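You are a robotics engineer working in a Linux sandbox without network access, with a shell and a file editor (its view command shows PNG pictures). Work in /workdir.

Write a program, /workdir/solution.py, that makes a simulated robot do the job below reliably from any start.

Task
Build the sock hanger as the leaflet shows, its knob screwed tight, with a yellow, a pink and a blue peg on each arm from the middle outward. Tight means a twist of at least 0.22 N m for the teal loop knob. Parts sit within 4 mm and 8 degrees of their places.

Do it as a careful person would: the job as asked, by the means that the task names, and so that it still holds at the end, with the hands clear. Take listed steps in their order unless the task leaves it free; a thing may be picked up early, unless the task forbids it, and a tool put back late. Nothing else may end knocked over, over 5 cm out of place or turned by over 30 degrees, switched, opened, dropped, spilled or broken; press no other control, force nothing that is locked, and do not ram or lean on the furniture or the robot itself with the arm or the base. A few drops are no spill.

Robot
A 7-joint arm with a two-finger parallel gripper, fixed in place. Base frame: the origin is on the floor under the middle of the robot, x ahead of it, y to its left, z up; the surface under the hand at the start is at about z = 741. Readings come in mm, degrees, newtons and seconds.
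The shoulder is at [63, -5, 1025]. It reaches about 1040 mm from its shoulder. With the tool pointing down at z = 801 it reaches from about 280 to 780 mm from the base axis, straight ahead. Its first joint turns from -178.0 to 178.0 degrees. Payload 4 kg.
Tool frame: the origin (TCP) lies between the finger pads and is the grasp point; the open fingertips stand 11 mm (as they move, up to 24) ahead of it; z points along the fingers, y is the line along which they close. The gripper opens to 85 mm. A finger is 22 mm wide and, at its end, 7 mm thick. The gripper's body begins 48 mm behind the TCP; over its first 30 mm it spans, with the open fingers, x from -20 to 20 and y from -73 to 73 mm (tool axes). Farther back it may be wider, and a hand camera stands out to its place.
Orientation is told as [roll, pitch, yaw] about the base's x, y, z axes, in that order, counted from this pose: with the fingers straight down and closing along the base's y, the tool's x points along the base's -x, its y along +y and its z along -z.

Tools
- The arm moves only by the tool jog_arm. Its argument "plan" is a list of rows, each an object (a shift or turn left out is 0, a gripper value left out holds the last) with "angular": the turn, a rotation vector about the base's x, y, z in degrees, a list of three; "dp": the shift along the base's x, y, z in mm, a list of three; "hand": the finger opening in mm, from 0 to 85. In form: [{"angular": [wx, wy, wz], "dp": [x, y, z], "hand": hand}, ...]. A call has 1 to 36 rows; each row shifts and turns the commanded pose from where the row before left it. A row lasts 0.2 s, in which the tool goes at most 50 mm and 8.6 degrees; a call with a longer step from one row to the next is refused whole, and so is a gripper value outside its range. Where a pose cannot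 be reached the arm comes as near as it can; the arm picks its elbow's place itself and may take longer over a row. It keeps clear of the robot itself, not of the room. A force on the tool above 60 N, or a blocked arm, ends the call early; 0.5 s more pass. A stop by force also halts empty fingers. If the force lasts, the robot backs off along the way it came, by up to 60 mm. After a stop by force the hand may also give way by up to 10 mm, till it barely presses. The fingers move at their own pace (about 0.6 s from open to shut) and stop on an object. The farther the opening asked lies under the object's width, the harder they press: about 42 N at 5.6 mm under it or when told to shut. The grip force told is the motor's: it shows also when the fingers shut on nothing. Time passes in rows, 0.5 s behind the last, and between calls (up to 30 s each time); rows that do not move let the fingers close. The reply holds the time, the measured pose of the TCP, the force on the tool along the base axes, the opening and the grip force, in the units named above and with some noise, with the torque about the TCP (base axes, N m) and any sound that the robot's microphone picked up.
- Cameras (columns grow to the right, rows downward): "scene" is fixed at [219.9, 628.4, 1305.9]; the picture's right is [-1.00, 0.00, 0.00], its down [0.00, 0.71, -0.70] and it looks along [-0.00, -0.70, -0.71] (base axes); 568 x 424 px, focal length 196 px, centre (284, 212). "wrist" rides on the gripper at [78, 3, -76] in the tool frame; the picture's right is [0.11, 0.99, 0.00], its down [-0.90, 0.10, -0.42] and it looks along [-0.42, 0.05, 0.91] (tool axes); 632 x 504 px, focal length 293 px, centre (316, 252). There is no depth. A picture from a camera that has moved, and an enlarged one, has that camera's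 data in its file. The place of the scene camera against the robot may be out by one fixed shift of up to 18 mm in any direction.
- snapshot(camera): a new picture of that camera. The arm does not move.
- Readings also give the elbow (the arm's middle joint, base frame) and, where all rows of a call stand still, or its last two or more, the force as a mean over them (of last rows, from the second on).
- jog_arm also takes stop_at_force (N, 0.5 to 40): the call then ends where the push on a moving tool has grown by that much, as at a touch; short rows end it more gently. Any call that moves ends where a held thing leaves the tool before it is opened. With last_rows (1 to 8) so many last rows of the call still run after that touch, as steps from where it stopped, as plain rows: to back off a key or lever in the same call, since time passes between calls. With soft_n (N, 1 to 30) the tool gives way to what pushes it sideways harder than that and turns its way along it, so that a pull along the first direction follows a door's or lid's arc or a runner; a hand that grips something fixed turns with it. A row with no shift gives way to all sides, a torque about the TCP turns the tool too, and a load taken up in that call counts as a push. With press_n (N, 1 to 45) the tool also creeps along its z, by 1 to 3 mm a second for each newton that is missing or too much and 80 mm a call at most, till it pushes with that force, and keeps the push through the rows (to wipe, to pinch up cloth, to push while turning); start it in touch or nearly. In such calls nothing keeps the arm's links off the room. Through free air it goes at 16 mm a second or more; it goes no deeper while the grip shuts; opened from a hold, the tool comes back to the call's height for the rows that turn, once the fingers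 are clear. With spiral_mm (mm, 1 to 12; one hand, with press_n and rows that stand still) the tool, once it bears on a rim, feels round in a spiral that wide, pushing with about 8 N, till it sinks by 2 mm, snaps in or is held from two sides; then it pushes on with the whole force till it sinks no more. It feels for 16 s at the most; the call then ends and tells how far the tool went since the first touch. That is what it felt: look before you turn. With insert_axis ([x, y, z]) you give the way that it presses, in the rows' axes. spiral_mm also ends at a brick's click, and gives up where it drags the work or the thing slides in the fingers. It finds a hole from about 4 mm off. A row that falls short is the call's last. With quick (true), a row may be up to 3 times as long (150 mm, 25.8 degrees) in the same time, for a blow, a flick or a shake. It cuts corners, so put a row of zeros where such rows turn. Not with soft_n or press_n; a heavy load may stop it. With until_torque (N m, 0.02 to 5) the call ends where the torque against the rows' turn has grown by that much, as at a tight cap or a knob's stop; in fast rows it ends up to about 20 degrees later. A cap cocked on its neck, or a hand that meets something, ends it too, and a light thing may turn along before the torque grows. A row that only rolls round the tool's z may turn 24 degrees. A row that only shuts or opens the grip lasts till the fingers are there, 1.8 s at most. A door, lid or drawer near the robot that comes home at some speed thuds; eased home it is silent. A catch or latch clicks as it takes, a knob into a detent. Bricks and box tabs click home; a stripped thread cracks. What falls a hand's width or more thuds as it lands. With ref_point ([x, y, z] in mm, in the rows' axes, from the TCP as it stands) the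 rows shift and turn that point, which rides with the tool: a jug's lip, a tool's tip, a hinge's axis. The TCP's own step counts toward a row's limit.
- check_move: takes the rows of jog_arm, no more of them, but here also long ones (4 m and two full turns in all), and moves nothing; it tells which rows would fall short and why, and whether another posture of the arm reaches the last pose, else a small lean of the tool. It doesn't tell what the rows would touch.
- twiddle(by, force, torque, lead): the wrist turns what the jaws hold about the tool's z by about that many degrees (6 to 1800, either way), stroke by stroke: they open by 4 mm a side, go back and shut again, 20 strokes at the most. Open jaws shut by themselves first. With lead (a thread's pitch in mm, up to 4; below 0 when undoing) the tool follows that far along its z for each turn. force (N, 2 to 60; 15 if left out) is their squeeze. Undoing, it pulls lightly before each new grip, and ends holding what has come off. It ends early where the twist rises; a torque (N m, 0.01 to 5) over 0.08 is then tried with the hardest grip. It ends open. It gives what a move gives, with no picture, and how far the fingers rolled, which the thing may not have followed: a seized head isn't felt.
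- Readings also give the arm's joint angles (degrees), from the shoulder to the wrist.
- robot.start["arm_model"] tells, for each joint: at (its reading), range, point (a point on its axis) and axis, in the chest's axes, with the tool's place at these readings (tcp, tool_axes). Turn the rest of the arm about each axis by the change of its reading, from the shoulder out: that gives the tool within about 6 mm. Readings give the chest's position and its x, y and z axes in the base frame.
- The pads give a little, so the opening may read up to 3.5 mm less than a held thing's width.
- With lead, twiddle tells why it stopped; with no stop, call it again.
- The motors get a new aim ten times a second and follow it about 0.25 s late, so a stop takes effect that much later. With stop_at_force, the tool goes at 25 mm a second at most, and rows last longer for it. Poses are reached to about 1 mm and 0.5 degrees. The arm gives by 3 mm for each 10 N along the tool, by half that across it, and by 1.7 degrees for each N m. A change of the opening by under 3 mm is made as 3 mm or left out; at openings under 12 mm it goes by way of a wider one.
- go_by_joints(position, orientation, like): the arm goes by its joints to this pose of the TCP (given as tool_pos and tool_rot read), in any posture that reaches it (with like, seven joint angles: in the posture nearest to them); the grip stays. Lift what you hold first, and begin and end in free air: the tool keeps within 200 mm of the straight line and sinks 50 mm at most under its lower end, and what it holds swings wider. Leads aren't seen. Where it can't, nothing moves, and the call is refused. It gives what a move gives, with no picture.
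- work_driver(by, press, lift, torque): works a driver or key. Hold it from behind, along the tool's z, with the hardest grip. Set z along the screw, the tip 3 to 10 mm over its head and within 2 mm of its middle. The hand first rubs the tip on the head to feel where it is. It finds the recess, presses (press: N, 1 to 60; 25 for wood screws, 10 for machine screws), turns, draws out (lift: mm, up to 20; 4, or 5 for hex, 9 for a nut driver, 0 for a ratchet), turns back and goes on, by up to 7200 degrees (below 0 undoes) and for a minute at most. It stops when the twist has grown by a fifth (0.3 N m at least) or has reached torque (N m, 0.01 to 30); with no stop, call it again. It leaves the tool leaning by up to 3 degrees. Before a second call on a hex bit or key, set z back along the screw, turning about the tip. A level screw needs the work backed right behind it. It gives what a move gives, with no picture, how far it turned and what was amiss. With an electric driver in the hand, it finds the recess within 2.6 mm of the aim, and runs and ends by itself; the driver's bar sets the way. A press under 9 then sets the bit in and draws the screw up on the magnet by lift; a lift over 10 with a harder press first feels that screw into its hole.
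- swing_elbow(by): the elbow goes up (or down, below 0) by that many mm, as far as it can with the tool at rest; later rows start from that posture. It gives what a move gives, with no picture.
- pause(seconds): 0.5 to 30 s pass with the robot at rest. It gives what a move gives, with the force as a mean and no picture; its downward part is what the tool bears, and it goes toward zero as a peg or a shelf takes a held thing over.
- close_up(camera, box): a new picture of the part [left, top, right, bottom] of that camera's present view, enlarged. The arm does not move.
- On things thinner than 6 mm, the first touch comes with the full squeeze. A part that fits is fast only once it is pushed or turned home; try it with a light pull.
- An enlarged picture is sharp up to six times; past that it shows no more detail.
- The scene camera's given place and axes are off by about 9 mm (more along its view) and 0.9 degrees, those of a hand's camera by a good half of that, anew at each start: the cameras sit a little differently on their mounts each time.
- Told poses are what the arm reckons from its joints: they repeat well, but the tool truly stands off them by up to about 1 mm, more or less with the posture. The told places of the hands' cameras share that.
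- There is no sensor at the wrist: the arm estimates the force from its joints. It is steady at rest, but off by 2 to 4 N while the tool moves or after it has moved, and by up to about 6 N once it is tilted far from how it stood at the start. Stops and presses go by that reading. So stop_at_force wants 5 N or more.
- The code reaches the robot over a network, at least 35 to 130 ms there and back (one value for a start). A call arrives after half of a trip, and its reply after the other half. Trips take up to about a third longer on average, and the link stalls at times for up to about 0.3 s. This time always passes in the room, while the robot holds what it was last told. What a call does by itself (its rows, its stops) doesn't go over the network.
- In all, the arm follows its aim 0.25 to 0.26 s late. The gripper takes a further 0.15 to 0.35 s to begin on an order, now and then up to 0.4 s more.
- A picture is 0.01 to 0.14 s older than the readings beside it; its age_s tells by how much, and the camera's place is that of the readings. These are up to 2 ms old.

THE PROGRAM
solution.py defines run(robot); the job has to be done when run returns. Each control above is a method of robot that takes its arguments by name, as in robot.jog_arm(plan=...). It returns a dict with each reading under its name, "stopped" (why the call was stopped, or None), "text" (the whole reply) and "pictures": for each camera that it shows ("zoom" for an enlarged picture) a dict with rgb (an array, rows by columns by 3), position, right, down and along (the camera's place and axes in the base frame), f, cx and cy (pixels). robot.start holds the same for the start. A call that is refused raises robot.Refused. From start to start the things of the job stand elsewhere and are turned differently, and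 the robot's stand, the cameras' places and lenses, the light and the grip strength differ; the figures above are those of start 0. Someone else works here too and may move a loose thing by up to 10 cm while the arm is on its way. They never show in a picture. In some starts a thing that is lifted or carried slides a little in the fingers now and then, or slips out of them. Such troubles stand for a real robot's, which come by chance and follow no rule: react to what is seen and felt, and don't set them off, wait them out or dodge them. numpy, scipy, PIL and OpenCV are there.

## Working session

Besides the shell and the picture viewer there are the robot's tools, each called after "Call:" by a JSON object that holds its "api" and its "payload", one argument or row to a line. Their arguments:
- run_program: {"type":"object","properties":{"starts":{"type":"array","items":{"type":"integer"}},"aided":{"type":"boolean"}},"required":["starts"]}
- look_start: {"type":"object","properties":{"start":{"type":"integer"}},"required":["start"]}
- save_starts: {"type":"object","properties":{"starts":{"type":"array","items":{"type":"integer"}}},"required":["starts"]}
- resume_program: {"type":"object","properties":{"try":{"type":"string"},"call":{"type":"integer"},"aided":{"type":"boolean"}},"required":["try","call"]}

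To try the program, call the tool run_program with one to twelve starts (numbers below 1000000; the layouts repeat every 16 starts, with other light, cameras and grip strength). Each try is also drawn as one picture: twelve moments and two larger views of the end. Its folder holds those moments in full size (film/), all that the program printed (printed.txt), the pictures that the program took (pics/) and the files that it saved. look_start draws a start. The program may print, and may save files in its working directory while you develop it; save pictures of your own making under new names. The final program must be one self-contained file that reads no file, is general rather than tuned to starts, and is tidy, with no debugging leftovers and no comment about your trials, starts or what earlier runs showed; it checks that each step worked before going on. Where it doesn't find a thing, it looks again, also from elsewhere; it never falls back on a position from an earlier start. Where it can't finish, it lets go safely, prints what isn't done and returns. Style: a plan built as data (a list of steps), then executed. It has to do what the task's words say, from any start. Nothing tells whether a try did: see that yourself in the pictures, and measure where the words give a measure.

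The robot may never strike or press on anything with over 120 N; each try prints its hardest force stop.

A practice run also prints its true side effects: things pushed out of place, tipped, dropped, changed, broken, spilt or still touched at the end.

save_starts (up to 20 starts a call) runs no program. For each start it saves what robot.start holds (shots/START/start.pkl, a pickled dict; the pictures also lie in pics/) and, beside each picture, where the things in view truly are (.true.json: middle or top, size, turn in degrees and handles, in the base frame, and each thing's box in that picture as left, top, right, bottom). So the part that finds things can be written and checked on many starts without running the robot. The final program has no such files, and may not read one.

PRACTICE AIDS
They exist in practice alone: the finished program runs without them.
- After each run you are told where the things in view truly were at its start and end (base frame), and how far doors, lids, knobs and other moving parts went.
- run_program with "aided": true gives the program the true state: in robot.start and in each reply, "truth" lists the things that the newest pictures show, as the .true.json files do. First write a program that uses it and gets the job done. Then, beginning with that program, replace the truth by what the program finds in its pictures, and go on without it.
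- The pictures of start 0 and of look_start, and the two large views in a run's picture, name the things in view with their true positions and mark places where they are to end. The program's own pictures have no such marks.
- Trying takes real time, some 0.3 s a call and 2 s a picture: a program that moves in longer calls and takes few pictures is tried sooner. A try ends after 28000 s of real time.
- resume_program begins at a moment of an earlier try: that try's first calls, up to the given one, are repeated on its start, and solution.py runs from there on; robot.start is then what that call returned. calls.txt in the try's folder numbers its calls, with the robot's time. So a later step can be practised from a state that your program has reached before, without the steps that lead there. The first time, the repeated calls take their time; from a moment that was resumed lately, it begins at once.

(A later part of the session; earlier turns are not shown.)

```bash
cd /workdir && cat src/25_search.py src/30_scene.py src/60_scout.py
```

```text
class Chart:
    """A square of a picture redrawn as if seen from above, true at the level of its middle."""

    def __init__(self, view, middle, half, grain, others=()):
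        self.view, self.middle, self.grain = view, np.asarray(middle, float), grain
        ticks = np.arange(-half, half + grain, grain)
        self.points = self.middle + np.stack(np.broadcast_arrays(ticks[None], ticks[:, None], 0.0), -1)
        self.rgb = view.sample(view.project(self.points), 0.8)
        self.seen = view.shows(self.points.reshape(-1, 3), others).reshape(self.rgb.shape[:2])

    def stencil(self, shape, frame):
        """Weights that reward the shape's silhouette and punish its holes and surround."""
        eye = self.view.eye

        def flatten(points):
            rays = carry(frame, points) - eye
            return (eye + rays * (self.middle[2] - eye[2]) / rays[:, 2:] - self.middle)[:, :2] / self.grain

        band = max(3, int(np.ceil(5 / self.grain)))
        half = int(np.abs(flatten(shape.points)).max()) + band + 2
        body, holes = np.zeros((2, 2 * half + 1, 2 * half + 1), np.uint8)
        slant = unit(eye - self.middle) @ frame[:3, 2]
        layers = [(body, solid.points) for solid in shape.solids]
        layers += [(holes, rim.corners) for rim in shape.rims if rim.hole and rim.facing * slant > 0.6]
        for layer, points in layers:
            cv2.fillConvexPoly(layer, cv2.convexHull(np.int32(16 * (flatten(points) + half))), 1, shift=4)
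        surround = cv2.dilate(body, np.ones((3, 3), np.uint8), iterations=band) & ~body
        body &= ~holes
        share = min(0.5, 3 * holes.sum() / body.sum())
        return np.float32(body / body.sum() - share * holes / max(holes.sum(), 1) - (1 - share) * surround / surround.sum())

    def in_line(self, shape, rest, point):
        """The frame rest, shifted level till the shape's middle is seen at that point of the chart."""
        middle, ray = carry(rest, shape.middle), point - self.view.eye
        return shift(*(self.view.eye + ray * (middle[2] - self.view.eye[2]) / ray[2] - middle)) @ rest

    def spot(self, shape, rests, like, count):
        """Scores and frames, each a shifted one of rests, at which the shape best covers the map like."""
        like = np.float32(np.where(self.seen, like, 0.25))
        stencils = (self.stencil(shape, self.in_line(shape, rest, self.middle)) for rest in rests)
        scores = np.array([cv2.filter2D(like, -1, stencil, borderType=cv2.BORDER_CONSTANT) for stencil in stencils])
        top, which = scores.max(0), scores.argmax(0)
        peaks = np.argwhere((top >= cv2.dilate(top, np.ones((11, 11), np.uint8))) & (top > 0.25))
        peaks = sorted(map(tuple, peaks), key=lambda cell: -top[cell])[:count]
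        return [(top[cell], self.in_line(shape, rests[which[cell]], self.points[cell])) for cell in peaks]


def spot_hub(chart, shape, level, count):
    """Frames at which the chart shows a bright disc with the hub's four dark sockets."""
    top = Shape("white", [Solid(shape.points * (1, 1, 0.01))], shape.rims)
    rests = [shift(z=level) @ turn(z=yaw) for yaw in range(0, 90, 6)]
    return [frame for _, frame in chart.spot(top, rests, chart.rgb.min(2) / 128, count)]


def find_hub(view, middle, half):
    """The best match of the stand's hub near a point, or None."""
    shape, chart = stand_shape(1), Chart(view, middle, half, max(1, half / 130))
    hubs = [Thing("stand", shape, frame) for rise in (-20, -7, 7, 20) for frame in spot_hub(chart, shape, middle[2] + rise, 2)]
    for reach in (6, 3):
        hubs = [fit(hub, [view], (10, 10, 15, 1.5, 1.5, 8), reach) for hub in hubs]
    return best(hubs) if hubs and best(hubs).quality > 0.68 else None


def find_leaflet(views, near):
    """Tries every place behind a point of the table for a pale board with wood round its foot."""
    def border(inset):
        edge = LEAFLET_WIDTH / 2 - inset
        return ([(0, y, 2 * inset) for y in np.linspace(-195, 195, 10)]
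                + [(0, y, z) for y in (-edge, edge) for z in (25, 50, 75, 100)])

    places = near + [(x, y, 0) for x in range(50, 520, 12) for y in range(-360, 360, 12)]
    dullness = [np.clip(rgb.min(2) / (rgb.max(2) + 15), 0.5, 0.8)
                for rgb in (cv2.GaussianBlur(view.rgb, (0, 0), 2) for view in views)]
    found = []
    for yaw in range(-42, 43, 3):
        points = places[:, None] + carry(turn(z=yaw) @ turn(y=LEAFLET_LEAN), border(12) + border(-12))
        scores = 0
        for view, dull in zip(views, dullness):
            values = cv2.remap(dull, np.float32(view.project(points)), None, cv2.INTER_NEAREST, borderValue=np.nan)
            within, without = np.split(values, 2, axis=1)
            scores += np.nansum(np.clip(within - without, -0.08, 0.08), axis=1)
        found.append((scores.max(), shift(*places[scores.argmax()]) @ turn(z=yaw)))
    return best(fit(Thing("leaflet", leaflet_shape(), frame), views, (12, 12, 1, 0.3, 0.3, 3), 12)
                for _, frame in sorted(found, key=lambda entry: -entry[0])[:4])


def calibrate(sightings):
    """Solves for the camera's true seat, the kit's scale and the hub's pose.

    Each sighting is a view and the hub, of scale 1, as fitted to that view alone.
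    """
    def sure_edges(view, hub):
        hub = hub.at(hub.frame @ turn(z=90 * round(turn_between(hub.frame, first)[2] / 90)))
        edges = find_edges(hub, view, 0.6)
        pixel = np.linalg.norm(view.eye - hub.middle) / view.focus
        edges.weights *= (np.abs(edges.misses(inverse(view.frame) @ hub.frame)) < 1.2 * pixel) / pixel
        return edges

    def model(x):
        return nudge(x[:6]), shift(*x[6:9]) @ turn(z=x[9]), x[10]

    def misses(x):
        fix, hub, scale = model(x)
        sways = x[11:].reshape(-1, 3)
        terms = [x[:3] / 6, x[3:6] / 0.7, sways.ravel() / 0.3]
        for (view, _), edges, sway in zip(sightings, seen, sways):
            sized = inverse(view.told @ fix) @ shift(*sway) @ hub @ np.diag([scale, scale, scale, 1])
            terms.append(edges.weights * edges.misses(sized))
        return np.concatenate(terms)

    first = sightings[0][1].frame
    seen = [sure_edges(*sighting) for sighting in sightings]
    x = np.r_[np.zeros(6), first[:3, 3], bearing(first[:3, 0]), 1, np.zeros(3 * len(sightings))]
    x = least_squares(misses, x).x
    return *model(x), np.abs(x[11:]).max()
# ---------------------------------------------------------------- what is where

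ON_TABLE = (8, 8, 1, 0.2, 0.2, 4)
HANGING = (4, 4, 0.02, 0.02, 0.02, 10)
STANDING = (5, 5, 0.02, 0.01, 0.01, 3)


def hangs(part):
    return part.kind in PEGS and part.frame[2, 2] > 0.9


class Scene:
    """The table's height, the fixtures, the loose parts and the hanger as far as it is built."""

    def __init__(self):
        self.table = ROUGH_TABLE
        self.scale = 1.0
        self.kinds = {}
        self.fixtures = {}
        self.loose = []
        self.hanger = {}

    @property
    def stand(self):
        return self.hanger["stand"]

    def things(self, *but):
        return [thing for thing in (*self.fixtures.values(), *self.loose, *self.hanger.values()) if thing not in but]

    def clearance(self, moving, *but):
        return min([moving.bottom - self.table, ROOMY] + [thing.clearance(moving) for thing in self.things(*but)])

    def refit(self, thing, views, slack, reach=4.0, offset=(0, 0, 0)):
        """The thing as the views show it, with a quality that also counts its colour."""
        others = self.things(thing)
        seen = fit(thing.at(shift(*offset) @ thing.frame), views, slack, reach, others)
        return seen.at(seen.frame, seen.quality * min(1, 1.15 * fill(seen, views, others)))

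    def locate(self, thing, views, slack, offsets):
        """Refits the thing, and if that leaves doubt, also from the offsets."""
        seen = self.refit(thing, views, slack)
        if seen.quality < 0.8 and len(offsets):
            other = best(self.refit(thing, views, slack, offset=offset) for offset in offsets)
            return other if other.quality > seen.quality + 0.08 else seen
        return seen

    def righted(self, part, views, *but):
        """The part, or the arm rolled over if the views show its tenon's edges on the other side."""
        def shown(arm):
            bar, tenon = arm.shape.solids
            tenon = Thing("tenon", Shape("any", [tenon], extras=[bar]), arm.frame)
            return sum(np.sum(find_edges(tenon, view, 0.8, self.things(*but)).weights - 0.65) for view in views)

        if part.kind != "arm":
            return part
        note("  righted", shown(part) - shown(part.at(part.frame @ self.kinds["arm"].twins[0])))  #D
        return max(part, part.at(part.frame @ self.kinds["arm"].twins[0], part.quality), key=shown)

    def rested(self, part):
        """The part's frame, raised by the little that would leave it sunk into the table or the tray."""
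        supports = [self.fixtures["tray"].clearance(part)] if "tray" in self.fixtures else []
        sunk = -min(0, part.bottom - self.table, *supports)
        return shift(z=sunk if sunk < 4 else 0) @ part.frame

    def inland(self, points):
        """How far the points lie within the part of the table that the fixtures and the stand span."""
        feet = np.vstack([carry(thing.frame, thing.shape.wire) for thing in (*self.fixtures.values(), self.hanger["foot"])])
        edges = ConvexHull(feet[feet[:, 2] < self.table + 15, :2]).equations
        return -(points[..., :2] @ edges[:, :2].T + edges[:, 2]).max(-1)

    def on_foot(self):
        return [part for part in self.loose if np.linalg.norm((part.middle - self.stand.middle)[:2]) < self.scale * FOOT_RADIUS]

    def hanger_at(self, frame):
        return [thing.at(frame @ inverse(self.stand.frame) @ thing.frame) for thing in self.hanger.values()]

    def fit_hanger(self, frame, views):
        stand, *riders = self.hanger_at(frame)
        return fit(stand, views, STANDING, 5, self.things(*self.hanger.values()), riders=riders)

    def move_hanger(self, frame):
        for thing, moved in zip(self.hanger.values(), self.hanger_at(frame)):
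            thing.frame = moved.frame

    def find_hanger(self, views):
        """The stand, wherever near its last place the views show it with what it carries."""
        stand, frames = self.stand, []
        bars = [Solid(carry(inverse(stand.frame) @ thing.frame, thing.shape.solids[0].points))
                for thing in self.hanger.values() if thing.kind == "arm"]
        rests = [stand.frame @ turn(z=yaw) for yaw in range(0, 360, 4)]
        for view in views:
            chart = Chart(view, stand.frame[:3, 3], 320, 2.5)
            frames += spot_hub(chart, stand.shape, stand.frame[2, 3], 2)
            if bars:
                frames += [frame for _, frame in chart.spot(Shape("teal", bars), rests, likeness(chart.rgb, "teal"), 3)]
        found = best(self.fit_hanger(frame, views) for frame in frames + [stand.frame])
        twins = [self.fit_hanger(found.frame @ turn(z=yaw), views) for yaw in (0, 90, 180, 270)]
        return max(twins, key=lambda twin: twin.quality - gap(twin.frame, stand.frame)[1] / 1500)

    def spots(self, name, views, middle, half):
        """Guesses at things of a kind on the table, the rack or the hanger near a point, the likeliest first."""
        kind, spots = self.kinds[name], []
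        floors = self.table + self.scale * np.array([0, RAIL_HEIGHT + MAT_HEIGHT, HUB_HEIGHT + BAR_HEIGHT])
        floor = floors[np.argmin(np.abs(floors + 20 - middle[2]))]
        for view in views:
            chart = Chart(view, (*middle[:2], floor + 20), half, half / 120, self.things())
            like = likeness(chart.rgb, kind.shape.colour, rare=True)
            for (lie, height), first in itertools.product(kind.rests, (0, 180)):
                rests = [shift(z=floor + height) @ turn(z=yaw) @ lie @ shift(*-kind.shape.middle)
                         for yaw in range(first, first + 180, kind.yaw_step)]
                spots += chart.spot(kind.shape, rests, like, 5)
        return [Thing(name, kind.shape, frame, score) for score, frame in sorted(spots, key=lambda spot: -spot[0])]

    def find(self, name, views, middle, half, slack=(6, 6, 10, 8, 8, 8)):
        """The things of a kind, not known so far, that the views show near a point; the surest first."""
        def settled(guess):
            thing = self.refit(self.refit(guess, views, slack, 5), views, slack, 3)
            return thing.at(thing.frame, thing.quality * (0.8 if thing.bottom < self.table - 5 else 1))

        def covers(front, thing):
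            core = carry(thing.frame, thing.shape.core)
            return np.mean([front.hides(view.eye, core, 2, beyond=9) for view in views]) > 0.45

        tried, found = [], []
        for guess in self.spots(name, views, middle, half):
            if sum(covers(thing, guess) * (1 + 4 * (thing.quality > 0.75)) for thing in tried) < 8:
                tried.append(settled(guess))
        for thing in sorted(tried, key=lambda thing: -thing.quality):
            if thing.quality > 0.3 and not any(covers(better, thing) for better in found):
                twins = [settled(thing.at(thing.frame @ twin)) for twin in self.kinds[name].twins]
                found.append(self.righted(best([thing] + twins), views))
        return sorted(found, key=lambda thing: -thing.quality)

    def mats(self, name, views, middle, half):
        return [fit(guess, views, ON_TABLE, 8, self.things()) for guess in self.spots(name, views, middle, half)]

    def track(self, mat, riders, views):
        """Follows the tray or the rack, and what rides on it, if the views show that it has been nudged."""
        if np.mean([view.shows(mat.points) for view in views]) > 0.5:
            others = self.things(mat, *riders)
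            seen = fit(mat, views, ON_TABLE, 8, others)
            if seen.quality < 0.35:
                seen = best(fit(mat.at(mat.frame @ shift(*offset) @ turn(z=yaw)), views, ON_TABLE, 8, others)
                            for offset in circle(14, 0, 6) for yaw in (-7, 0, 7))
            note("  track", mat.kind, inverse(mat.frame) @ seen.frame, seen.quality)  #D
            if seen.quality > 0.35 and np.abs(seen.points - mat.points).max() > 4:
                for thing in (*riders, mat):
                    thing.frame = seen.frame @ inverse(mat.frame) @ thing.frame

    def hooks(self, rack):
        """The frames in which pegs hang in the rack."""
        return [rack.frame @ shift(*self.scale * np.array([rail * RAIL_PITCH, place * PEG_PITCH, RAIL_HEIGHT])) @ turn(z=90)
                for rail in (-1, 0, 1) for place in (-1.5, -0.5, 0.5, 1.5)]

    def pegs_on(self, rack, views):
        """The pegs that the views show hanging in the rack."""
        pegs, others = [], self.things(*self.loose) + [rack]
        for frame in self.hooks(rack):
            colours = colours_at(carry(frame, rectangle(3, 12, HEAD_HEIGHT - 2)), views, others)
            for name in PEGS:
                shape = self.kinds[name].shape
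                if len(colours) and likeness(colours[None], shape.colour).mean() > 0.45:
                    pegs.append(Thing(name, shape, frame))
        return pegs
# ---------------------------------------------------------------- finding things

KIT = {"arm": 4, "cover": 1, "knob": 1, **dict.fromkeys(PEGS, 4)}
SWEEPS = [(520, (70, 47, 24, 1)), (440, (-50, -25, 0, 25, 50, 75))]
ROUND_THE_HUB = [(270, 210), (270, 270), (200, 210), (90, 210), (90, 270), (150, 240)]


class Scout:
    """Looks about and keeps the scene up to date."""

    def __init__(self, pilot):
        self.pilot, self.arm, self.scene = pilot, pilot.arm, pilot.scene
        self.overviews = []

    def survey(self):
        """Finds the stand, the leaflet, the rack and the tray, with the parts on them."""
        self.arm.grip(85)
        self.overviews = []
        wanted = {"leaflet": self.find_leaflet, "rack": self.find_rack, "tray": self.find_tray}
        for radius, bearings in SWEEPS:
            for heading in bearings:
                self.pilot.travel(shift(*self.arm.reach.shoulder[:2], self.scene.table + 390) @ turn(z=heading)
                                  @ shift(radius) @ turn(y=-10) @ turn(z=-90) @ DOWN)
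                self.overviews.append(self.arm.look())
            try:
                if not self.scene.hanger:
                    self.find_stand()
                for name, finder in wanted.items():
                    if name not in self.scene.fixtures:
                        self.scene.fixtures[name] = finder()
                return
            except Trouble as trouble:
                print(f"Looking again, as {trouble}.")
        raise Trouble("the kit was not found")

    def find_stand(self):
        """Finds the stand and, on it, the camera's seat and colour cast and the kit's size."""
        arm, scene = self.arm, self.scene
        sightings = [(view, find_hub(view, (*view.eye[:2], ROUGH_TABLE + HUB_HEIGHT), 330)) for view in self.overviews]
        if not any(hub for _, hub in sightings):
            raise Trouble("the stand is not in sight")
        top, close = best(hub for _, hub in sightings if hub).frame[:3, 3], []
        for spin, distance in 3 * ROUND_THE_HUB:
            close.append(self.pilot.look_at(top + circle(55, 0), distance, close[-4:], [spin]))
            hub = find_hub(close[-1], top, 70)
            sightings += [(close[-1], hub)] if hub else []
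            hub = hub or find_hub(arm.look(), top, 180)
            top = hub.frame[:3, 3] if hub else top
            sightings = [(view, hub) for view, hub in sightings if hub and np.linalg.norm((hub.frame[:3, 3] - top)[:2]) < 35]
            if sum(view in close for view, _ in sightings) >= 5:
                fix, hub, scale, sway = calibrate(sightings)
                note("calibrate", len(sightings), fix, hub, scale * 100, sway)  #D
                if sway < 1.5 and abs(scale - 1) < 0.1:
                    break
                sightings = sightings[-4:]
        else:
            raise Trouble("the views of the stand do not agree")
        scene.hanger = {"stand": Thing("stand", stand_shape(scale), hub),
                        "foot": Thing("foot", foot_shape(scale), hub @ shift(z=-scale * HUB_HEIGHT))}
        scene.table, scene.scale, scene.kinds = hub[2, 3] - scale * HUB_HEIGHT, scale, kinds_of(scale)
        close = [view for view, _ in sightings[-5:]]
        for view in close:
            view.correct(fix, 1)
        white = np.median(colours_at(carry(hub, scale * circle(HUB_RADIUS - 3, 0)), close), axis=0)
        arm.fix, arm.balance = fix, white.mean() / white
        for view in self.overviews:
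            view.correct(fix, arm.balance)

    def find_leaflet(self):
        leaflet = find_leaflet(self.overviews, np.r_[self.scene.stand.middle[:2], self.scene.table])
        if leaflet.quality < 0.5:
            raise Trouble("the leaflet is not in sight")
        return leaflet

    def under(self, view):
        return np.r_[view.eye[:2], self.scene.table]

    def find_rack(self):
        def likeliest(racks, views):
            return max(racks, key=lambda rack: 8 * rack.quality + len(scene.pegs_on(rack, views)))

        scene = self.scene
        racks = [rack for view in self.overviews for rack in scene.mats("rack", [view], self.under(view), 420)]
        if racks:
            rack = likeliest(racks, self.overviews)
            views = self.two_views(rack.middle + 35 * UP, 160)
            rack = likeliest([fit(rack.at(rack.frame @ shift(x)), views, ON_TABLE, 8) for x in range(-96, 97, 8)], views)
            pegs = scene.pegs_on(rack, views)
            note("rack", rack.frame, rack.quality, len(pegs))  #D
            if len(pegs) > 8:
                scene.loose += pegs
                return rack
        raise Trouble("the rack of pegs is not in sight")

    def find_tray(self):
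        scene = self.scene
        arms = [fit(guess, [view]) for view in self.overviews
                for guess in scene.spots("arm", [view], self.under(view), 380)[:12]]
        if not arms or best(arms).quality < 0.4:
            raise Trouble("the arms are not in sight")
        middle = np.median([arm.middle for arm in arms if arm.quality > 0.75 * best(arms).quality], axis=0)
        middle += 35 * self.arm.reach.outward(middle)
        views = self.two_views(middle, 220)
        for name in ("arm", "cover", "knob"):
            self.take_stock(name, views, middle, 260)
        trays = scene.mats("tray", views, middle, 260)
        if not trays or best(trays).quality < 0.5:
            raise Trouble("the tray is not in sight")
        scene.fixtures["post"] = Thing("post", post_shape(scene.scale), best(trays).frame)
        return best(trays)

    def two_views(self, middle, radius):
        views = []
        for _ in range(2):
            views.append(self.pilot.look_at(middle + circle(radius, 0, 16), 170 + 0.85 * radius, views,
                                            but=self.scene.loose))
        return views

    def missing(self, name):
        return KIT[name] - sum(thing.kind == name for thing in self.scene.things() + self.arm.load(self.arm.frame))

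    def take_stock(self, name, views, middle, half):
        """Notes the parts of a kind that the views show, with a closer look at doubtful ones."""
        scene = self.scene
        for part in scene.find(name, views, middle, half):
            if not self.missing(name):
                break
            if part.quality < 0.8:
                closer = self.two_views(part.middle, part.radius + 15)
                part = best([part] + scene.find(name, closer, part.middle, part.radius + 40))
            note("stock", name, part.frame, part.quality)  #D
            if part.quality > 0.6:
                scene.loose.append(part.at(scene.rested(part)))

    def restock(self, near):
        """Looks round a point, then elsewhere, till every part of the kit is accounted for."""
        scene = self.scene
        tray, rack = (scene.fixtures[name].middle for name in ("tray", "rack"))
        low = [np.r_[place[:2], scene.table + 20] for place in (near, scene.stand.middle, tray, rack, *near + circle(210, 0, 6))]
        for middle in low[:4] + [scene.stand.middle + 45 * UP, rack + 77 * UP] + low[4:]:
            try:
                views = self.two_views(middle, 170)
            except Trouble:
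                continue
            scene.track(scene.fixtures["tray"], [scene.fixtures["post"]], views)
            scene.track(scene.fixtures["rack"], list(filter(hangs, scene.loose)), views)
            for part in list(scene.loose):
                core, others = carry(part.frame, part.shape.core), scene.things(part)
                if not hangs(part) and all(view.shows(core, others).mean() > 0.5 for view in views):
                    seen = scene.refit(part, views, (6, 6, 6, 6, 6, 6))
                    part.frame = scene.rested(seen)
                    if seen.quality < 0.6:
                        scene.loose.remove(part)
            for peg in scene.pegs_on(scene.fixtures["rack"], views):
                known = any(np.linalg.norm(peg.middle - part.middle) < 15 for part in scene.loose)
                if self.missing(peg.kind) and not known and scene.refit(peg, views, HANGING).quality > 0.55:
                    scene.loose.append(peg)
            for name in filter(self.missing, KIT):
                self.take_stock(name, views, middle, 200)
            if not any(map(self.missing, KIT)):
                return

    def check_hanger(self, glance=False):
        """Makes sure of where the hanger stands; tells whether it has been moved.

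        A glance is skipped where the camera has no good view of it.
        """
        scene, before = self.scene, self.scene.stand.frame
        points = np.vstack([carry(thing.frame, thing.shape.case.points) for thing in scene.hanger.values()])
        if glance and self.arm.vantage(self.arm.frame).shows(scene.hanger["foot"].points).mean() < 0.6:
            return False
        seen = scene.fit_hanger(before, [self.arm.look(points)])
        note("  hanger", inverse(before) @ seen.frame, seen.quality)  #D
        if seen.quality > 0.6 and glance:
            return False
        for _ in range(2):
            if seen.quality < 0.6:
                seen = scene.find_hanger(self.two_views(before[:3, 3], 260))
                note("  hanger sought", inverse(before) @ seen.frame, seen.quality)  #D
        if seen.quality < 0.5:
            raise Trouble("the stand is not in sight")
        scene.move_hanger(seen.frame)
        return max(gap(before, seen.frame)) > 3
```

```bash
cd /workdir && cat src/70_handler.py
```

```text
# ---------------------------------------------------------------- taking and putting

FIRM = 15.0


class Handler:
    """Picks parts up and puts them down."""

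    def __init__(self, scout):
        self.scout, self.pilot, self.arm, self.scene = scout, scout.pilot, scout.arm, scout.scene
        self.planner = Planner(self.arm.reach, self.scene)
        self.move = None

    def reach_for(self, part, grip, slack, play=10):
        """Brings the open fingers round a part, after a last look at it."""
        arm, scene = self.arm, self.scene
        near = arm.reach.drawn_in(part.frame @ grip.frame @ shift(z=-BACK))
        self.pilot.rise()
        arm.grip(grip.width + 2 * play)
        self.pilot.hover(near)
        if self.scout.check_hanger(glance=True):
            raise Trouble("the stand has been moved")
        self.pilot.travel(near)
        views = [arm.look(part.points, 20)]
        seen = scene.locate(part, views, slack, circle(5, 0, 6))
        note("  seen", inverse(part.frame) @ seen.frame, seen.quality)  #D
        if seen.quality < 0.5 or scene.righted(seen, views, part) is not seen:
            if part in scene.loose:
                scene.loose.remove(part)
            raise Trouble(f"the {part.kind} does not lie as expected")
        part.frame = seen.frame
        tool = part.frame @ grip.frame
        arm.slide(tool @ shift(z=-32))
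        if not all(arm.creep(tool @ shift(z=-left)) for left in (18, 4, 0)) and gap(arm.frame, tool)[0] > 3:
            self.back_off()
            raise Trouble(f"the fingers met something on their way to the {part.kind}")

    def take(self, move):
        """Grips the part and lifts it; a peg is first turned square, so that it does not bind in the rack."""
        arm, part, grip, self.move = self.arm, move.part, move.grip, move
        note("take", part.kind, part.frame, "grip", grip.frame, grip.width, grip.cost, self.planner.play(part, grip))  #D
        self.reach_for(part, grip, HANGING if hangs(part) else (5, 5, 0.7, 2.5, 2.5, 5), self.planner.play(part, grip))
        arm.grip(0)
        note("  shut", arm.opening, inverse(part.frame @ grip.frame) @ arm.frame, arm.force)  #D
        self.scene.loose.remove(part)
        if not (EMPTY if grip.skew else grip.width - 4) < arm.opening < grip.width + 4:
            self.let_go(max(arm.opening, grip.width))
            raise Trouble(f"the fingers did not get the {part.kind}")
        arm.held = part.at(inverse(arm.frame) @ part.frame)
        arm.held.frame[1, 3] = inverse(grip.frame)[1, 3]
        if hangs(part):
            skew = wrap(2 * bearing((inverse(self.scene.fixtures["rack"].frame) @ part.frame)[:3, 1])) / 2
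            arm.slide(arm.frame @ arm.held.frame @ turn(z=-skew) @ inverse(arm.held.frame))
        arm.slide(shift(z=self.planner.lift_of(part)) @ arm.frame, 10)

    def view_held(self, points=np.zeros((0, 3))):
        """Measures how the part sits in the fingers, in a picture that also shows the points."""
        def slipped(tilt=0, sag=0, spin=0):
            guess = held.at(shift(z=-sag) @ pads @ turn(y=tilt) @ inverse(pads) @ held.frame @ turn(z=spin))
            return fit(guess, [view], (3, 0.7, 0.7, 1.5, 0.1 if blind else 6, 0.5), 3, self.scene.things(), view.tool)

        arm = self.arm
        view = arm.look(np.vstack([arm.load(arm.frame)[0].points, points]))
        held = view.blockers.pop()
        blind = held.kind in PEGS and end_on(inverse(arm.held.frame))
        pads = view.tool @ shift(z=fingertip(arm.opening) - 7)
        searches = [(0.85, 0.05, [0], [0], range(0, 180, 15) if held.kind == "knob" else [0]),
                    (0.85, 0.1, [0], [2, 4, 6, 9], [0]),
                    (0.75, 0.2, [0] if blind else [-7, 7, -15, 15], [0, 3, 7], [0]),
                    (0.45, 0.2, range(-90, 91, 10), [0], [0])]
        seen = slipped()
        for enough, lead, *ways in searches:
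            if seen.quality < enough:
                other = best(itertools.starmap(slipped, itertools.product(*ways)))
                seen = other if other.quality > seen.quality + lead else seen
        note("  held", inverse(held.frame) @ seen.frame, seen.quality, arm.opening, "blind" * bool(blind))  #D
        arm.held = held.at(inverse(view.tool) @ (seen if seen.quality > 0.4 else held).frame, seen.quality)
        view.blockers += arm.load(view.tool)
        return view

    def line_up(self, host, seat):
        """Measures the held part and its host in one picture; false if that shows the host to be gone."""
        scene, view = self.scene, self.view_held(carry(host.frame @ seat, circle(40, 0)))
        if self.arm.held.quality <= 0.4:
            raise Trouble(f"the {self.arm.held.kind} sits askew in the fingers")
        if host.kind == "rack":
            return True
        seen = scene.fit_hanger(host.frame, [view]) if host is scene.stand else scene.refit(host, [view], (3, 3, 0.4, 0.2, 0.2, 2))
        note("  host", inverse(host.frame) @ seen.frame, seen.quality)  #D
        if seen.quality > 0.6 and host is scene.stand:
            scene.move_hanger(seen.frame)
        elif seen.quality > 0.6:
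            host.frame = seen.frame
        return seen.quality > 0.35 or view.shows(carry(host.frame @ seat, circle(20, 0))).mean() < 0.15

    def aim(self, goals):
        """The easiest way on to one of the goals, with the part as it now sits in the fingers."""
        grip = Grip(inverse(self.arm.held.frame), self.move.grip.width, 0)
        move = self.planner.redirect(Move(self.move.part, grip), goals) or self.planner.redirect(self.move, goals)
        if not move:
            raise Trouble(f"the {self.arm.held.kind} cannot be set down with this grip")
        return move

    def enter(self, rim, radius):
        """Lowers the part by 6 mm from where it meets the rim, feeling round if it is held up."""
        arm = self.arm
        if not arm.creep(shift(z=1) @ rim):
            return False
        for step, sunk in ((4.5, 3.5), (2.5, 6)):
            arm.slide(shift(z=-step) @ arm.frame, 2)
            for share in (0.6, 1):
                if (arm.frame - rim)[2, 3] + sunk > 1.6:
                    note("  stir", sunk, (arm.frame - rim)[:3, 3], arm.force)  #D
                    arm.stir(share * radius)
            note("  entered", sunk, (arm.frame - rim)[:3, 3], arm.force)  #D
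            if (arm.frame - rim)[2, 3] + sunk > 2.5:
                return False
        return True

    def insert(self, host, seats, depth):
        """Lowers the held part by depth into the handiest of the host's seats and lets go; gives it as it sits."""
        def seat():
            planned = inverse(host.frame) @ move.goal.frame @ move.grip.frame @ arm.held.frame
            return min(seats, key=lambda seat: gap(seat, planned)[1])

        def tool(height):
            return shift(z=height) @ host.frame @ seat() @ inverse(arm.held.frame)

        def sunk():
            free = arm.force
            arm.creep(shift(z=(tool(drop) - arm.frame)[2, 3]) @ arm.frame, FIRM if snug else 7)
            if not snug:
                self.view_held()
            elif not arm.press(tool(-5)[2, 3], free):
                return False
            off = inverse(host.frame @ seat()) @ arm.frame @ arm.held.frame
            note("  down", drop, off, arm.force - free)  #D
            return np.hypot(*off[:2, 3]) < 4 and angle(off[:3, 2], UP) < 10 and off[2, 3] < max(drop + 3.5, depth - 12)

        arm, snug = self.arm, self.arm.held.kind in PEGS
        for radius, wary in ((2, True), (3, True), (4, False), (4, False)):
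            moved = True
            while moved:
                move = self.aim([Goal(host.frame @ seat) for seat in seats])
                drop = self.planner.drop(move)
                self.pilot.hover(tool(depth + 16))
                moved = self.scout.check_hanger(glance=host.kind == "rack")
            self.pilot.travel(tool(depth + 16))
            if (all((self.line_up(host, seat()) or not wary) and arm.creep(tool(depth + height)) for height in (7, 3))
                    and self.enter(tool(depth), radius) and sunk()):
                part = move.part.at(host.frame @ seat())
                self.let_go(move.grip.width)
                return part
            arm.slide(shift(z=(tool(depth + 16) - arm.frame)[2, 3]) @ arm.frame, 10)
        raise Trouble(f"the {arm.held.kind} does not go in")

    def push_home(self, part, home):
        """Presses a part that stands proud down with the shut fingers."""
        def blocked(push):
            return 0 if all(self.planner.free_way(frame @ push.frame, 0, part) for frame in (part.frame, home)) else np.inf

        arm = self.arm
        push = cheapest(self.planner.takings(part.at(home), self.scene.kinds[part.kind].pushes), blocked)
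        if not push:
            raise Trouble(f"the hand has no room over the {part.kind}")
        proud = (part.frame - home)[2, 3]
        tool = shift(z=proud) @ home @ push.frame
        note("push home", part.kind, proud)  #D
        self.pilot.rise()
        arm.grip(0)
        self.pilot.hover(shift(z=20) @ tool)
        if not self.scout.check_hanger():
            self.pilot.travel(shift(z=20) @ tool)
            free = arm.force
            arm.creep(shift(z=min(3 - proud, 0)) @ tool, FIRM)
            arm.press(tool[2, 3] - proud - 2.5, free)
            arm.slide(shift(z=20) @ tool, 15)
            part.frame = home

    def set_down(self, goals):
        """Leaves the held part at the handiest of the resting places."""
        arm, scene, move = self.arm, self.scene, self.aim(goals)
        part, rack = move.part.at(move.goal.settled), scene.fixtures["rack"]
        note("set down", move.goal.frame)  #D
        if hangs(part):
            self.insert(rack, [inverse(rack.frame) @ move.goal.frame], scene.scale * SHANK_LENGTH)
        else:
            self.pilot.travel(shift(z=25) @ move.goal.frame @ move.grip.frame)
            self.view_held()
            arm.creep(shift(z=part.at(move.goal.frame).bottom - arm.load(arm.frame)[0].bottom + self.planner.drop(move)) @ arm.frame)
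            self.let_go(move.grip.width)
        scene.loose.append(part)

    def unload(self):
        """Lays down what the fingers still hold."""
        if self.arm.held:
            self.set_down(self.planner.stops(self.move.part))

    def carry_hanger(self, handle, site):
        """Lifts the hanger a little by one of its parts and sets it down at the site."""
        arm, scene, grip = self.arm, self.scene, self.planner.carrying(handle, site)
        if not grip:
            raise Trouble("the hanger cannot be carried")
        note("carry hanger", inverse(scene.stand.frame) @ site)  #D
        self.reach_for(handle, grip, STANDING)
        arm.grip(0)
        start = arm.frame
        if abs(arm.opening - grip.width) < 4:
            lifted = shift(z=15) @ start
            if not arm.slide(lifted, 3) and not arm.slide(site @ inverse(scene.stand.frame) @ lifted, 8):
                scene.move_hanger(site)
            arm.creep(shift(z=(start - arm.frame)[2, 3] - 2) @ arm.frame)
        self.let_go(grip.width)

    def back_off(self):
        self.arm.slide(self.arm.reach.drawn_in(self.arm.frame @ shift(z=-BACK)), 15)

    def let_go(self, width):
        self.arm.held = None
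        self.arm.grip(width + 10)
        self.back_off()
```

```bash
cd /workdir && cat src/80_builder.py
```

```text
# ---------------------------------------------------------------- the plan

TIGHT = 0.22
STRONG = 29.0
THREAD_PITCH = 1.25


@dataclass(frozen=True)
class Place:
    """Where a part belongs on its host, and how deep it goes in."""
    name: str
    kind: str
    host: str
    depth: float
    x: float = 0.0
    z: float = 0.0
    yaw: float = 0.0

    def seat(self, scale):
        return turn(z=self.yaw) @ shift(scale * self.x, 0, scale * self.z)

    def home(self, scene):
        return scene.hanger[self.host].frame @ self.seat(scene.scale)

    def model(self, scene):
        return Thing(self.kind, scene.kinds[self.kind].shape, self.home(scene))


def goals_at(places, scene):
    return [Goal(place.home(scene) @ turn(z=spin)) for place in places for spin in scene.kinds[place.kind].spins]


@dataclass(frozen=True)
class Step:
    """A method of the builder, with the places that it concerns."""
    title: str
    action: str
    places: tuple = ()


SOCKETS = tuple(Place(f"arm {side + 1}", "arm", "stand", TENON_DEPTH, SOCKET_OFFSET, yaw=90 * side) for side in range(4))
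COVER = Place("cover", "cover", "stand", STUD_HEIGHT - BAR_HEIGHT, z=BAR_HEIGHT)
KNOB_STARTED = Place("knob", "knob", "stand", KNOB_LEAD_IN, z=STUD_HEIGHT - KNOB_LEAD_IN)
KNOB = Place("knob", "knob", "stand", 0, z=BAR_HEIGHT + COVER_HEIGHT)
SLOTS = [tuple(Place(f"{peg} on {socket.name}", peg, socket.name, SHANK_LENGTH, SLOT_FIRST + rank * SLOT_PITCH, BAR_HEIGHT)
               for socket in SOCKETS) for rank, peg in enumerate(PEGS)]
WHOLE = (*SOCKETS, COVER, KNOB, *itertools.chain(*SLOTS))

PLAN = [
    Step("find the kit", "survey"),
    Step("clear the ground under the hanger", "clear_ground", (*SOCKETS, COVER, KNOB_STARTED, *itertools.chain(*SLOTS))),
    Step("set the four arms into the hub", "mount", SOCKETS),
    Step("lay the cover on the arms", "mount", (COVER,)),
    Step("set the knob on the stud", "mount", (KNOB_STARTED,)),
    Step("screw the knob tight", "tighten", (*SOCKETS, COVER, KNOB)),
    Step("hang a yellow peg in each inner slot", "mount", SLOTS[0]),
    Step("hang a pink peg in each middle slot", "mount", SLOTS[1]),
    Step("hang a blue peg in each outer slot", "mount", SLOTS[2]),
    Step("leave the hanger where it stood", "put_back"),
    Step("check the whole hanger", "review", WHOLE),
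]


def surely_tight(twists):
    """Whether the latest measures of the twist lie above the mark by more than their noise explains."""
    return any(np.mean(twists[-count:]) - 0.19 / np.sqrt(count) > TIGHT for count in range(2, len(twists) + 1))


class Builder:
    """Carries out the steps of the plan."""

    def __init__(self, robot):
        self.arm, self.scene = Arm(robot), Scene()
        self.pilot = Pilot(self.arm, self.scene)
        self.scout = Scout(self.pilot)
        self.handler = Handler(self.scout)
        self.planner = self.handler.planner
        self.clamped = False
        self.left_sites = []

    @property
    def handle(self):
        return self.scene.hanger["knob" if self.clamped else "stand"]

    def perform(self, step):
        """Does a step; after a mishap it takes stock and tries again, as long as it gets on."""
        mishaps = []
        while True:
            try:
                if mishaps and step.places:
                    self.recover(step.places)
                return getattr(self, step.action)(*step.places)
            except Trouble as trouble:
                mishaps.append(len(self.scene.hanger))
                if mishaps.count(mishaps[-1]) > 5:
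                    raise
                print(f"Trying again to {step.title}, as {trouble}.")

    def recover(self, places):
        self.handler.unload()
        near = self.arm.frame[:3, 3]
        self.step_back()
        empty = [place for place in places if place.name not in self.scene.hanger and self.scout.missing(place.kind)]
        views = self.view_hanger() if empty else []
        for place in empty:
            part = self.sighting(place, views)
            if part and self.scout.missing(place.kind):
                self.scene.hanger[place.name] = part
                self.inspect(place, views)
        self.scout.restock(near)

    def survey(self):
        self.scout.survey()
        note("scale", self.scene.scale * 100, "table", self.scene.table, "fix", self.arm.fix)  #D

    def foresee(self, filled):
        """A planner for the scene as it will be once these places are filled."""
        later = self.planner.without(*(part for part in self.scene.loose if any(part.kind == place.kind for place in filled)))
        for place in filled:
            later.scene.hanger[place.name] = place.model(later.scene)
        return later

    def clear_ground(self, *places):
        """Moves those parts aside that the growing hanger would keep the hand from."""
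        for part in list(self.scene.loose):
            own = [place for place in places if place.kind == part.kind]
            later = self.foresee(places[:places.index(own[0])])
            if part in self.scene.loose and not later.can_take(part) and self.planner.can_take(part):
                self.shift_for_grip([part], goals_at(own, later.scene), later)

    def mount(self, *places):
        """Fills those places that are empty."""
        def awkward(part):
            return part.frame[2, 2] < 0.7 or np.linalg.norm((part.middle - scene.stand.middle)[:2]) < 200

        scene, name = self.scene, places[0].kind
        for _ in range(len(places) + 6):
            empty = [place for place in places if place.name not in scene.hanger]
            if not empty:
                return
            save_state(self.scout, name)  #D
            parts, goals = [part for part in scene.loose if part.kind == name], goals_at(empty, scene)
            move = self.planner.choose(filter(awkward, parts), goals) or self.planner.choose(parts, goals)
            if not move:
                if parts and (self.shift_for_grip(parts, goals) or self.make_room(parts, goals)):
                    continue
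                raise Trouble(f"the {name} is out of the hand's reach" if parts else f"one {name} is missing")
            place = min(empty, key=lambda place: gap(place.home(scene), move.goal.frame)[0])
            host, seats = scene.hanger[place.host], [place.seat(scene.scale) @ turn(z=spin) for spin in scene.kinds[name].spins]
            self.handler.take(move)
            scene.hanger[place.name] = self.handler.insert(host, seats, scene.scale * place.depth)
            self.inspect(place, [self.arm.look(scene.hanger[place.name].points, 15)])
        raise Trouble(f"no grip suits the {name}")

    def shift_for_grip(self, parts, goals, later=None):
        """Lays one of the parts down anew, if it can then be gripped as the goals require."""
        move = next(filter(None, (self.planner.stopover(part, goals, later) for part in parts)), None)
        if move:
            self.handler.take(move)
            self.handler.set_down([move.goal])
            self.scout.restock(move.goal.frame[:3, 3])
        return bool(move)

    def make_room(self, parts, goals):
        """Sets the hanger a little aside, if that lets the hand get at one of the parts."""
        site = self.planner.sidestep(self.handle, parts, goals)
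        if site is not None:
            left = self.scene.stand.frame
            self.handler.carry_hanger(self.handle, site)
            self.left_sites.append(left)
            self.step_back()
            self.scout.restock(parts[0].middle)
        return site is not None

    def put_back(self):
        while self.left_sites:
            self.handler.carry_hanger(self.handle, self.left_sites[-1])
            self.step_back()
            if max(gap(self.scene.stand.frame, self.left_sites[-1])) > 10:
                raise Trouble("the hanger is not back at its site")
            self.left_sites.pop()

    def sighting(self, place, views):
        """The part that the views show in its place or part way in, or None."""
        scene = self.scene
        part = scene.hanger.get(place.name, place.model(scene))
        seen = scene.locate(part, views, (2, 2, 2, 3, 3, 5), [rise * UP for rise in np.arange(5, place.depth - 8, 6)])
        note("  sighting", place.name, inverse(place.home(self.scene)) @ seen.frame, seen.quality)  #D
        return seen if seen.quality > 0.5 else None

    def seated(self, place, part):
        """Whether the part sits in its place; arms and cover lie a little askew till they are clamped."""
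        home, spins = place.home(self.scene), self.scene.kinds[place.kind].spins
        skews = [gap(home @ turn(z=spin), part.frame)[1] for spin in spins]
        skew = angle(home[:3, 2], part.frame[:3, 2]) if len(spins) > 2 else min(skews)
        leeway = 2.7 if place.kind in PEGS else 4 if self.clamped else 6
        return np.linalg.norm(part.middle - part.at(home).middle) < leeway and skew < 8

    def inspect(self, place, views):
        """Makes sure that a part sits in its place, with a closer look and a push if need be."""
        scene, part = self.scene, self.scene.hanger[place.name]
        seen = self.sighting(place, views)
        for closer in range(3):
            if seen and self.seated(place, seen) and (closer or seen.quality > 0.65):
                break
            if closer:
                if not seen or seen.frame[2, 2] < 0.95 or not scene.kinds[place.kind].pushes:
                    break
                part.frame = seen.frame
                self.handler.push_home(part, place.home(scene))
            self.step_back()
            seen = self.sighting(place, self.scout.two_views(part.middle, part.radius + 10))
        part.frame = (seen or part).frame
        if not seen or not self.seated(place, seen):
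            del scene.hanger[place.name]
            scene.loose += [part] if seen else []
            raise Trouble(f"the {place.name} is not in its place")
        if self.clamped:
            self.square_up()

    def square_up(self):
        """Notes that the clamped parts lie level in their places; only their turn about the vertical has play."""
        for place in WHOLE:
            if place.name in self.scene.hanger:
                part = self.scene.hanger[place.name]
                part.frame = shift(*place.home(self.scene)[:3, 3]) @ turn(z=bearing(part.frame[:3, 0]))

    def step_back(self):
        self.pilot.rise()
        self.arm.grip(85)
        self.scout.check_hanger()

    def view_hanger(self):
        views = self.scout.two_views(self.scene.stand.frame[:3, 3], 180)
        seen = self.scene.fit_hanger(self.scene.stand.frame, views)
        if seen.quality > 0.6:
            self.scene.move_hanger(seen.frame)
        return views

    def reach_for_knob(self, knob, grips):
        """Brings the fingers round the knob with that grip which leaves the wrist room to turn."""
        knob.frame = shift(*self.scene.stand.frame[:2, 3], knob.frame[2, 3]) @ turn(z=bearing(knob.frame[:3, 0]))
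        grip = cheapest([(abs(self.arm.reach.joints(knob.frame @ grip.frame)[6] - 60), grip) for grip in grips],
                        lambda grip: 0 if self.planner.play(knob, grip) else np.inf)
        if not grip:
            raise Trouble("the hand has no room over the knob")
        self.handler.reach_for(knob, grip, (1, 1, 1, 0.01, 0.01, 10))
        return grip

    def turn_body(self, knob):
        """Runs the knob down its thread and turns it on by small steps; tells whether that has made it tight."""
        arm, twists = self.arm, []
        grip = self.reach_for_knob(knob, [grip for grip in self.scene.kinds["knob"].grips if grip.frame[2, 2] < -0.999])
        if any(arm.do("twiddle", by=720, force=20, torque=0.1, lead=THREAD_PITCH)["stopped"] for _ in range(6)):
            start = pose((knob.frame @ grip.frame)[:3, :3], arm.frame[:3, 3])
            while len(twists) < 12 and not surely_tight(twists):
                arm.follow(arm.reach.line(arm.frame, start, arm.spin_to(start)))
                twists.append(arm.wring(grip.width))
            self.square_up()
        note("twists", np.array(twists), arm.strength)  #D
        return surely_tight(twists) and arm.strength > STRONG

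    def turn_loop(self, knob):
        """Turns the knob on by its loop, like a wing nut; tells whether that has made it tight."""
        scale, twists = self.scene.scale, []
        grip = self.reach_for_knob(knob, grips(shift(z=scale * KNOB_HEIGHT + 2.5), 2 * scale * LOOP_WIRE, (0,)))
        while len(twists) < 6 and not surely_tight(twists):
            twists.append(self.arm.wring(grip.width))
        note("twists by loop", np.array(twists), self.arm.strength)  #D
        return surely_tight(twists)

    def tighten(self, *clamped):
        """Screws the knob tight by its round body, and by its loop as well where the fingers are too weak for that."""
        scene, knob = self.scene, self.scene.hanger["knob"]
        save_state(self.scout, "tighten")  #D
        for way in (self.turn_body, self.turn_loop):
            tight = way(knob)
            self.handler.back_off()
            self.step_back()
            views = self.view_hanger()
            knob.frame = best(fit(knob.at(knob.frame @ turn(z=yaw)), views, (1, 1, 3, 1, 1, 15), 3, scene.things(knob))
                              for yaw in range(0, 180, 20)).frame
            if tight:
                break
        else:
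            raise Trouble("the knob does not get tight")
        self.clamped = True
        for place in clamped:
            self.inspect(place, views)

    def review(self, *places):
        """Looks the hanger over, after hanging up any peg that has come off."""
        for place in places:
            self.mount(place)
        self.step_back()
        views = self.view_hanger()
        for place in places:
            self.inspect(place, views)

    def stand_clear(self):
        self.handler.unload()
        self.pilot.rise()
        self.arm.grip(85)
        self.arm.slide(self.arm.reach.drawn_in(shift(z=60) @ self.arm.frame))


def run(robot):
    builder, steps = Builder(robot), list(PLAN)
    try:
        while steps:
            builder.perform(steps[0])
            steps.pop(0)
        print("The hanger is built.")
    except Trouble as trouble:
        print(f"Stopped, as {trouble}. Not done: {'; '.join(step.title for step in steps)}.")
    try:
        builder.stand_clear()
    except Trouble as trouble:
        print(f"The hand is not clear, as {trouble}.")
```

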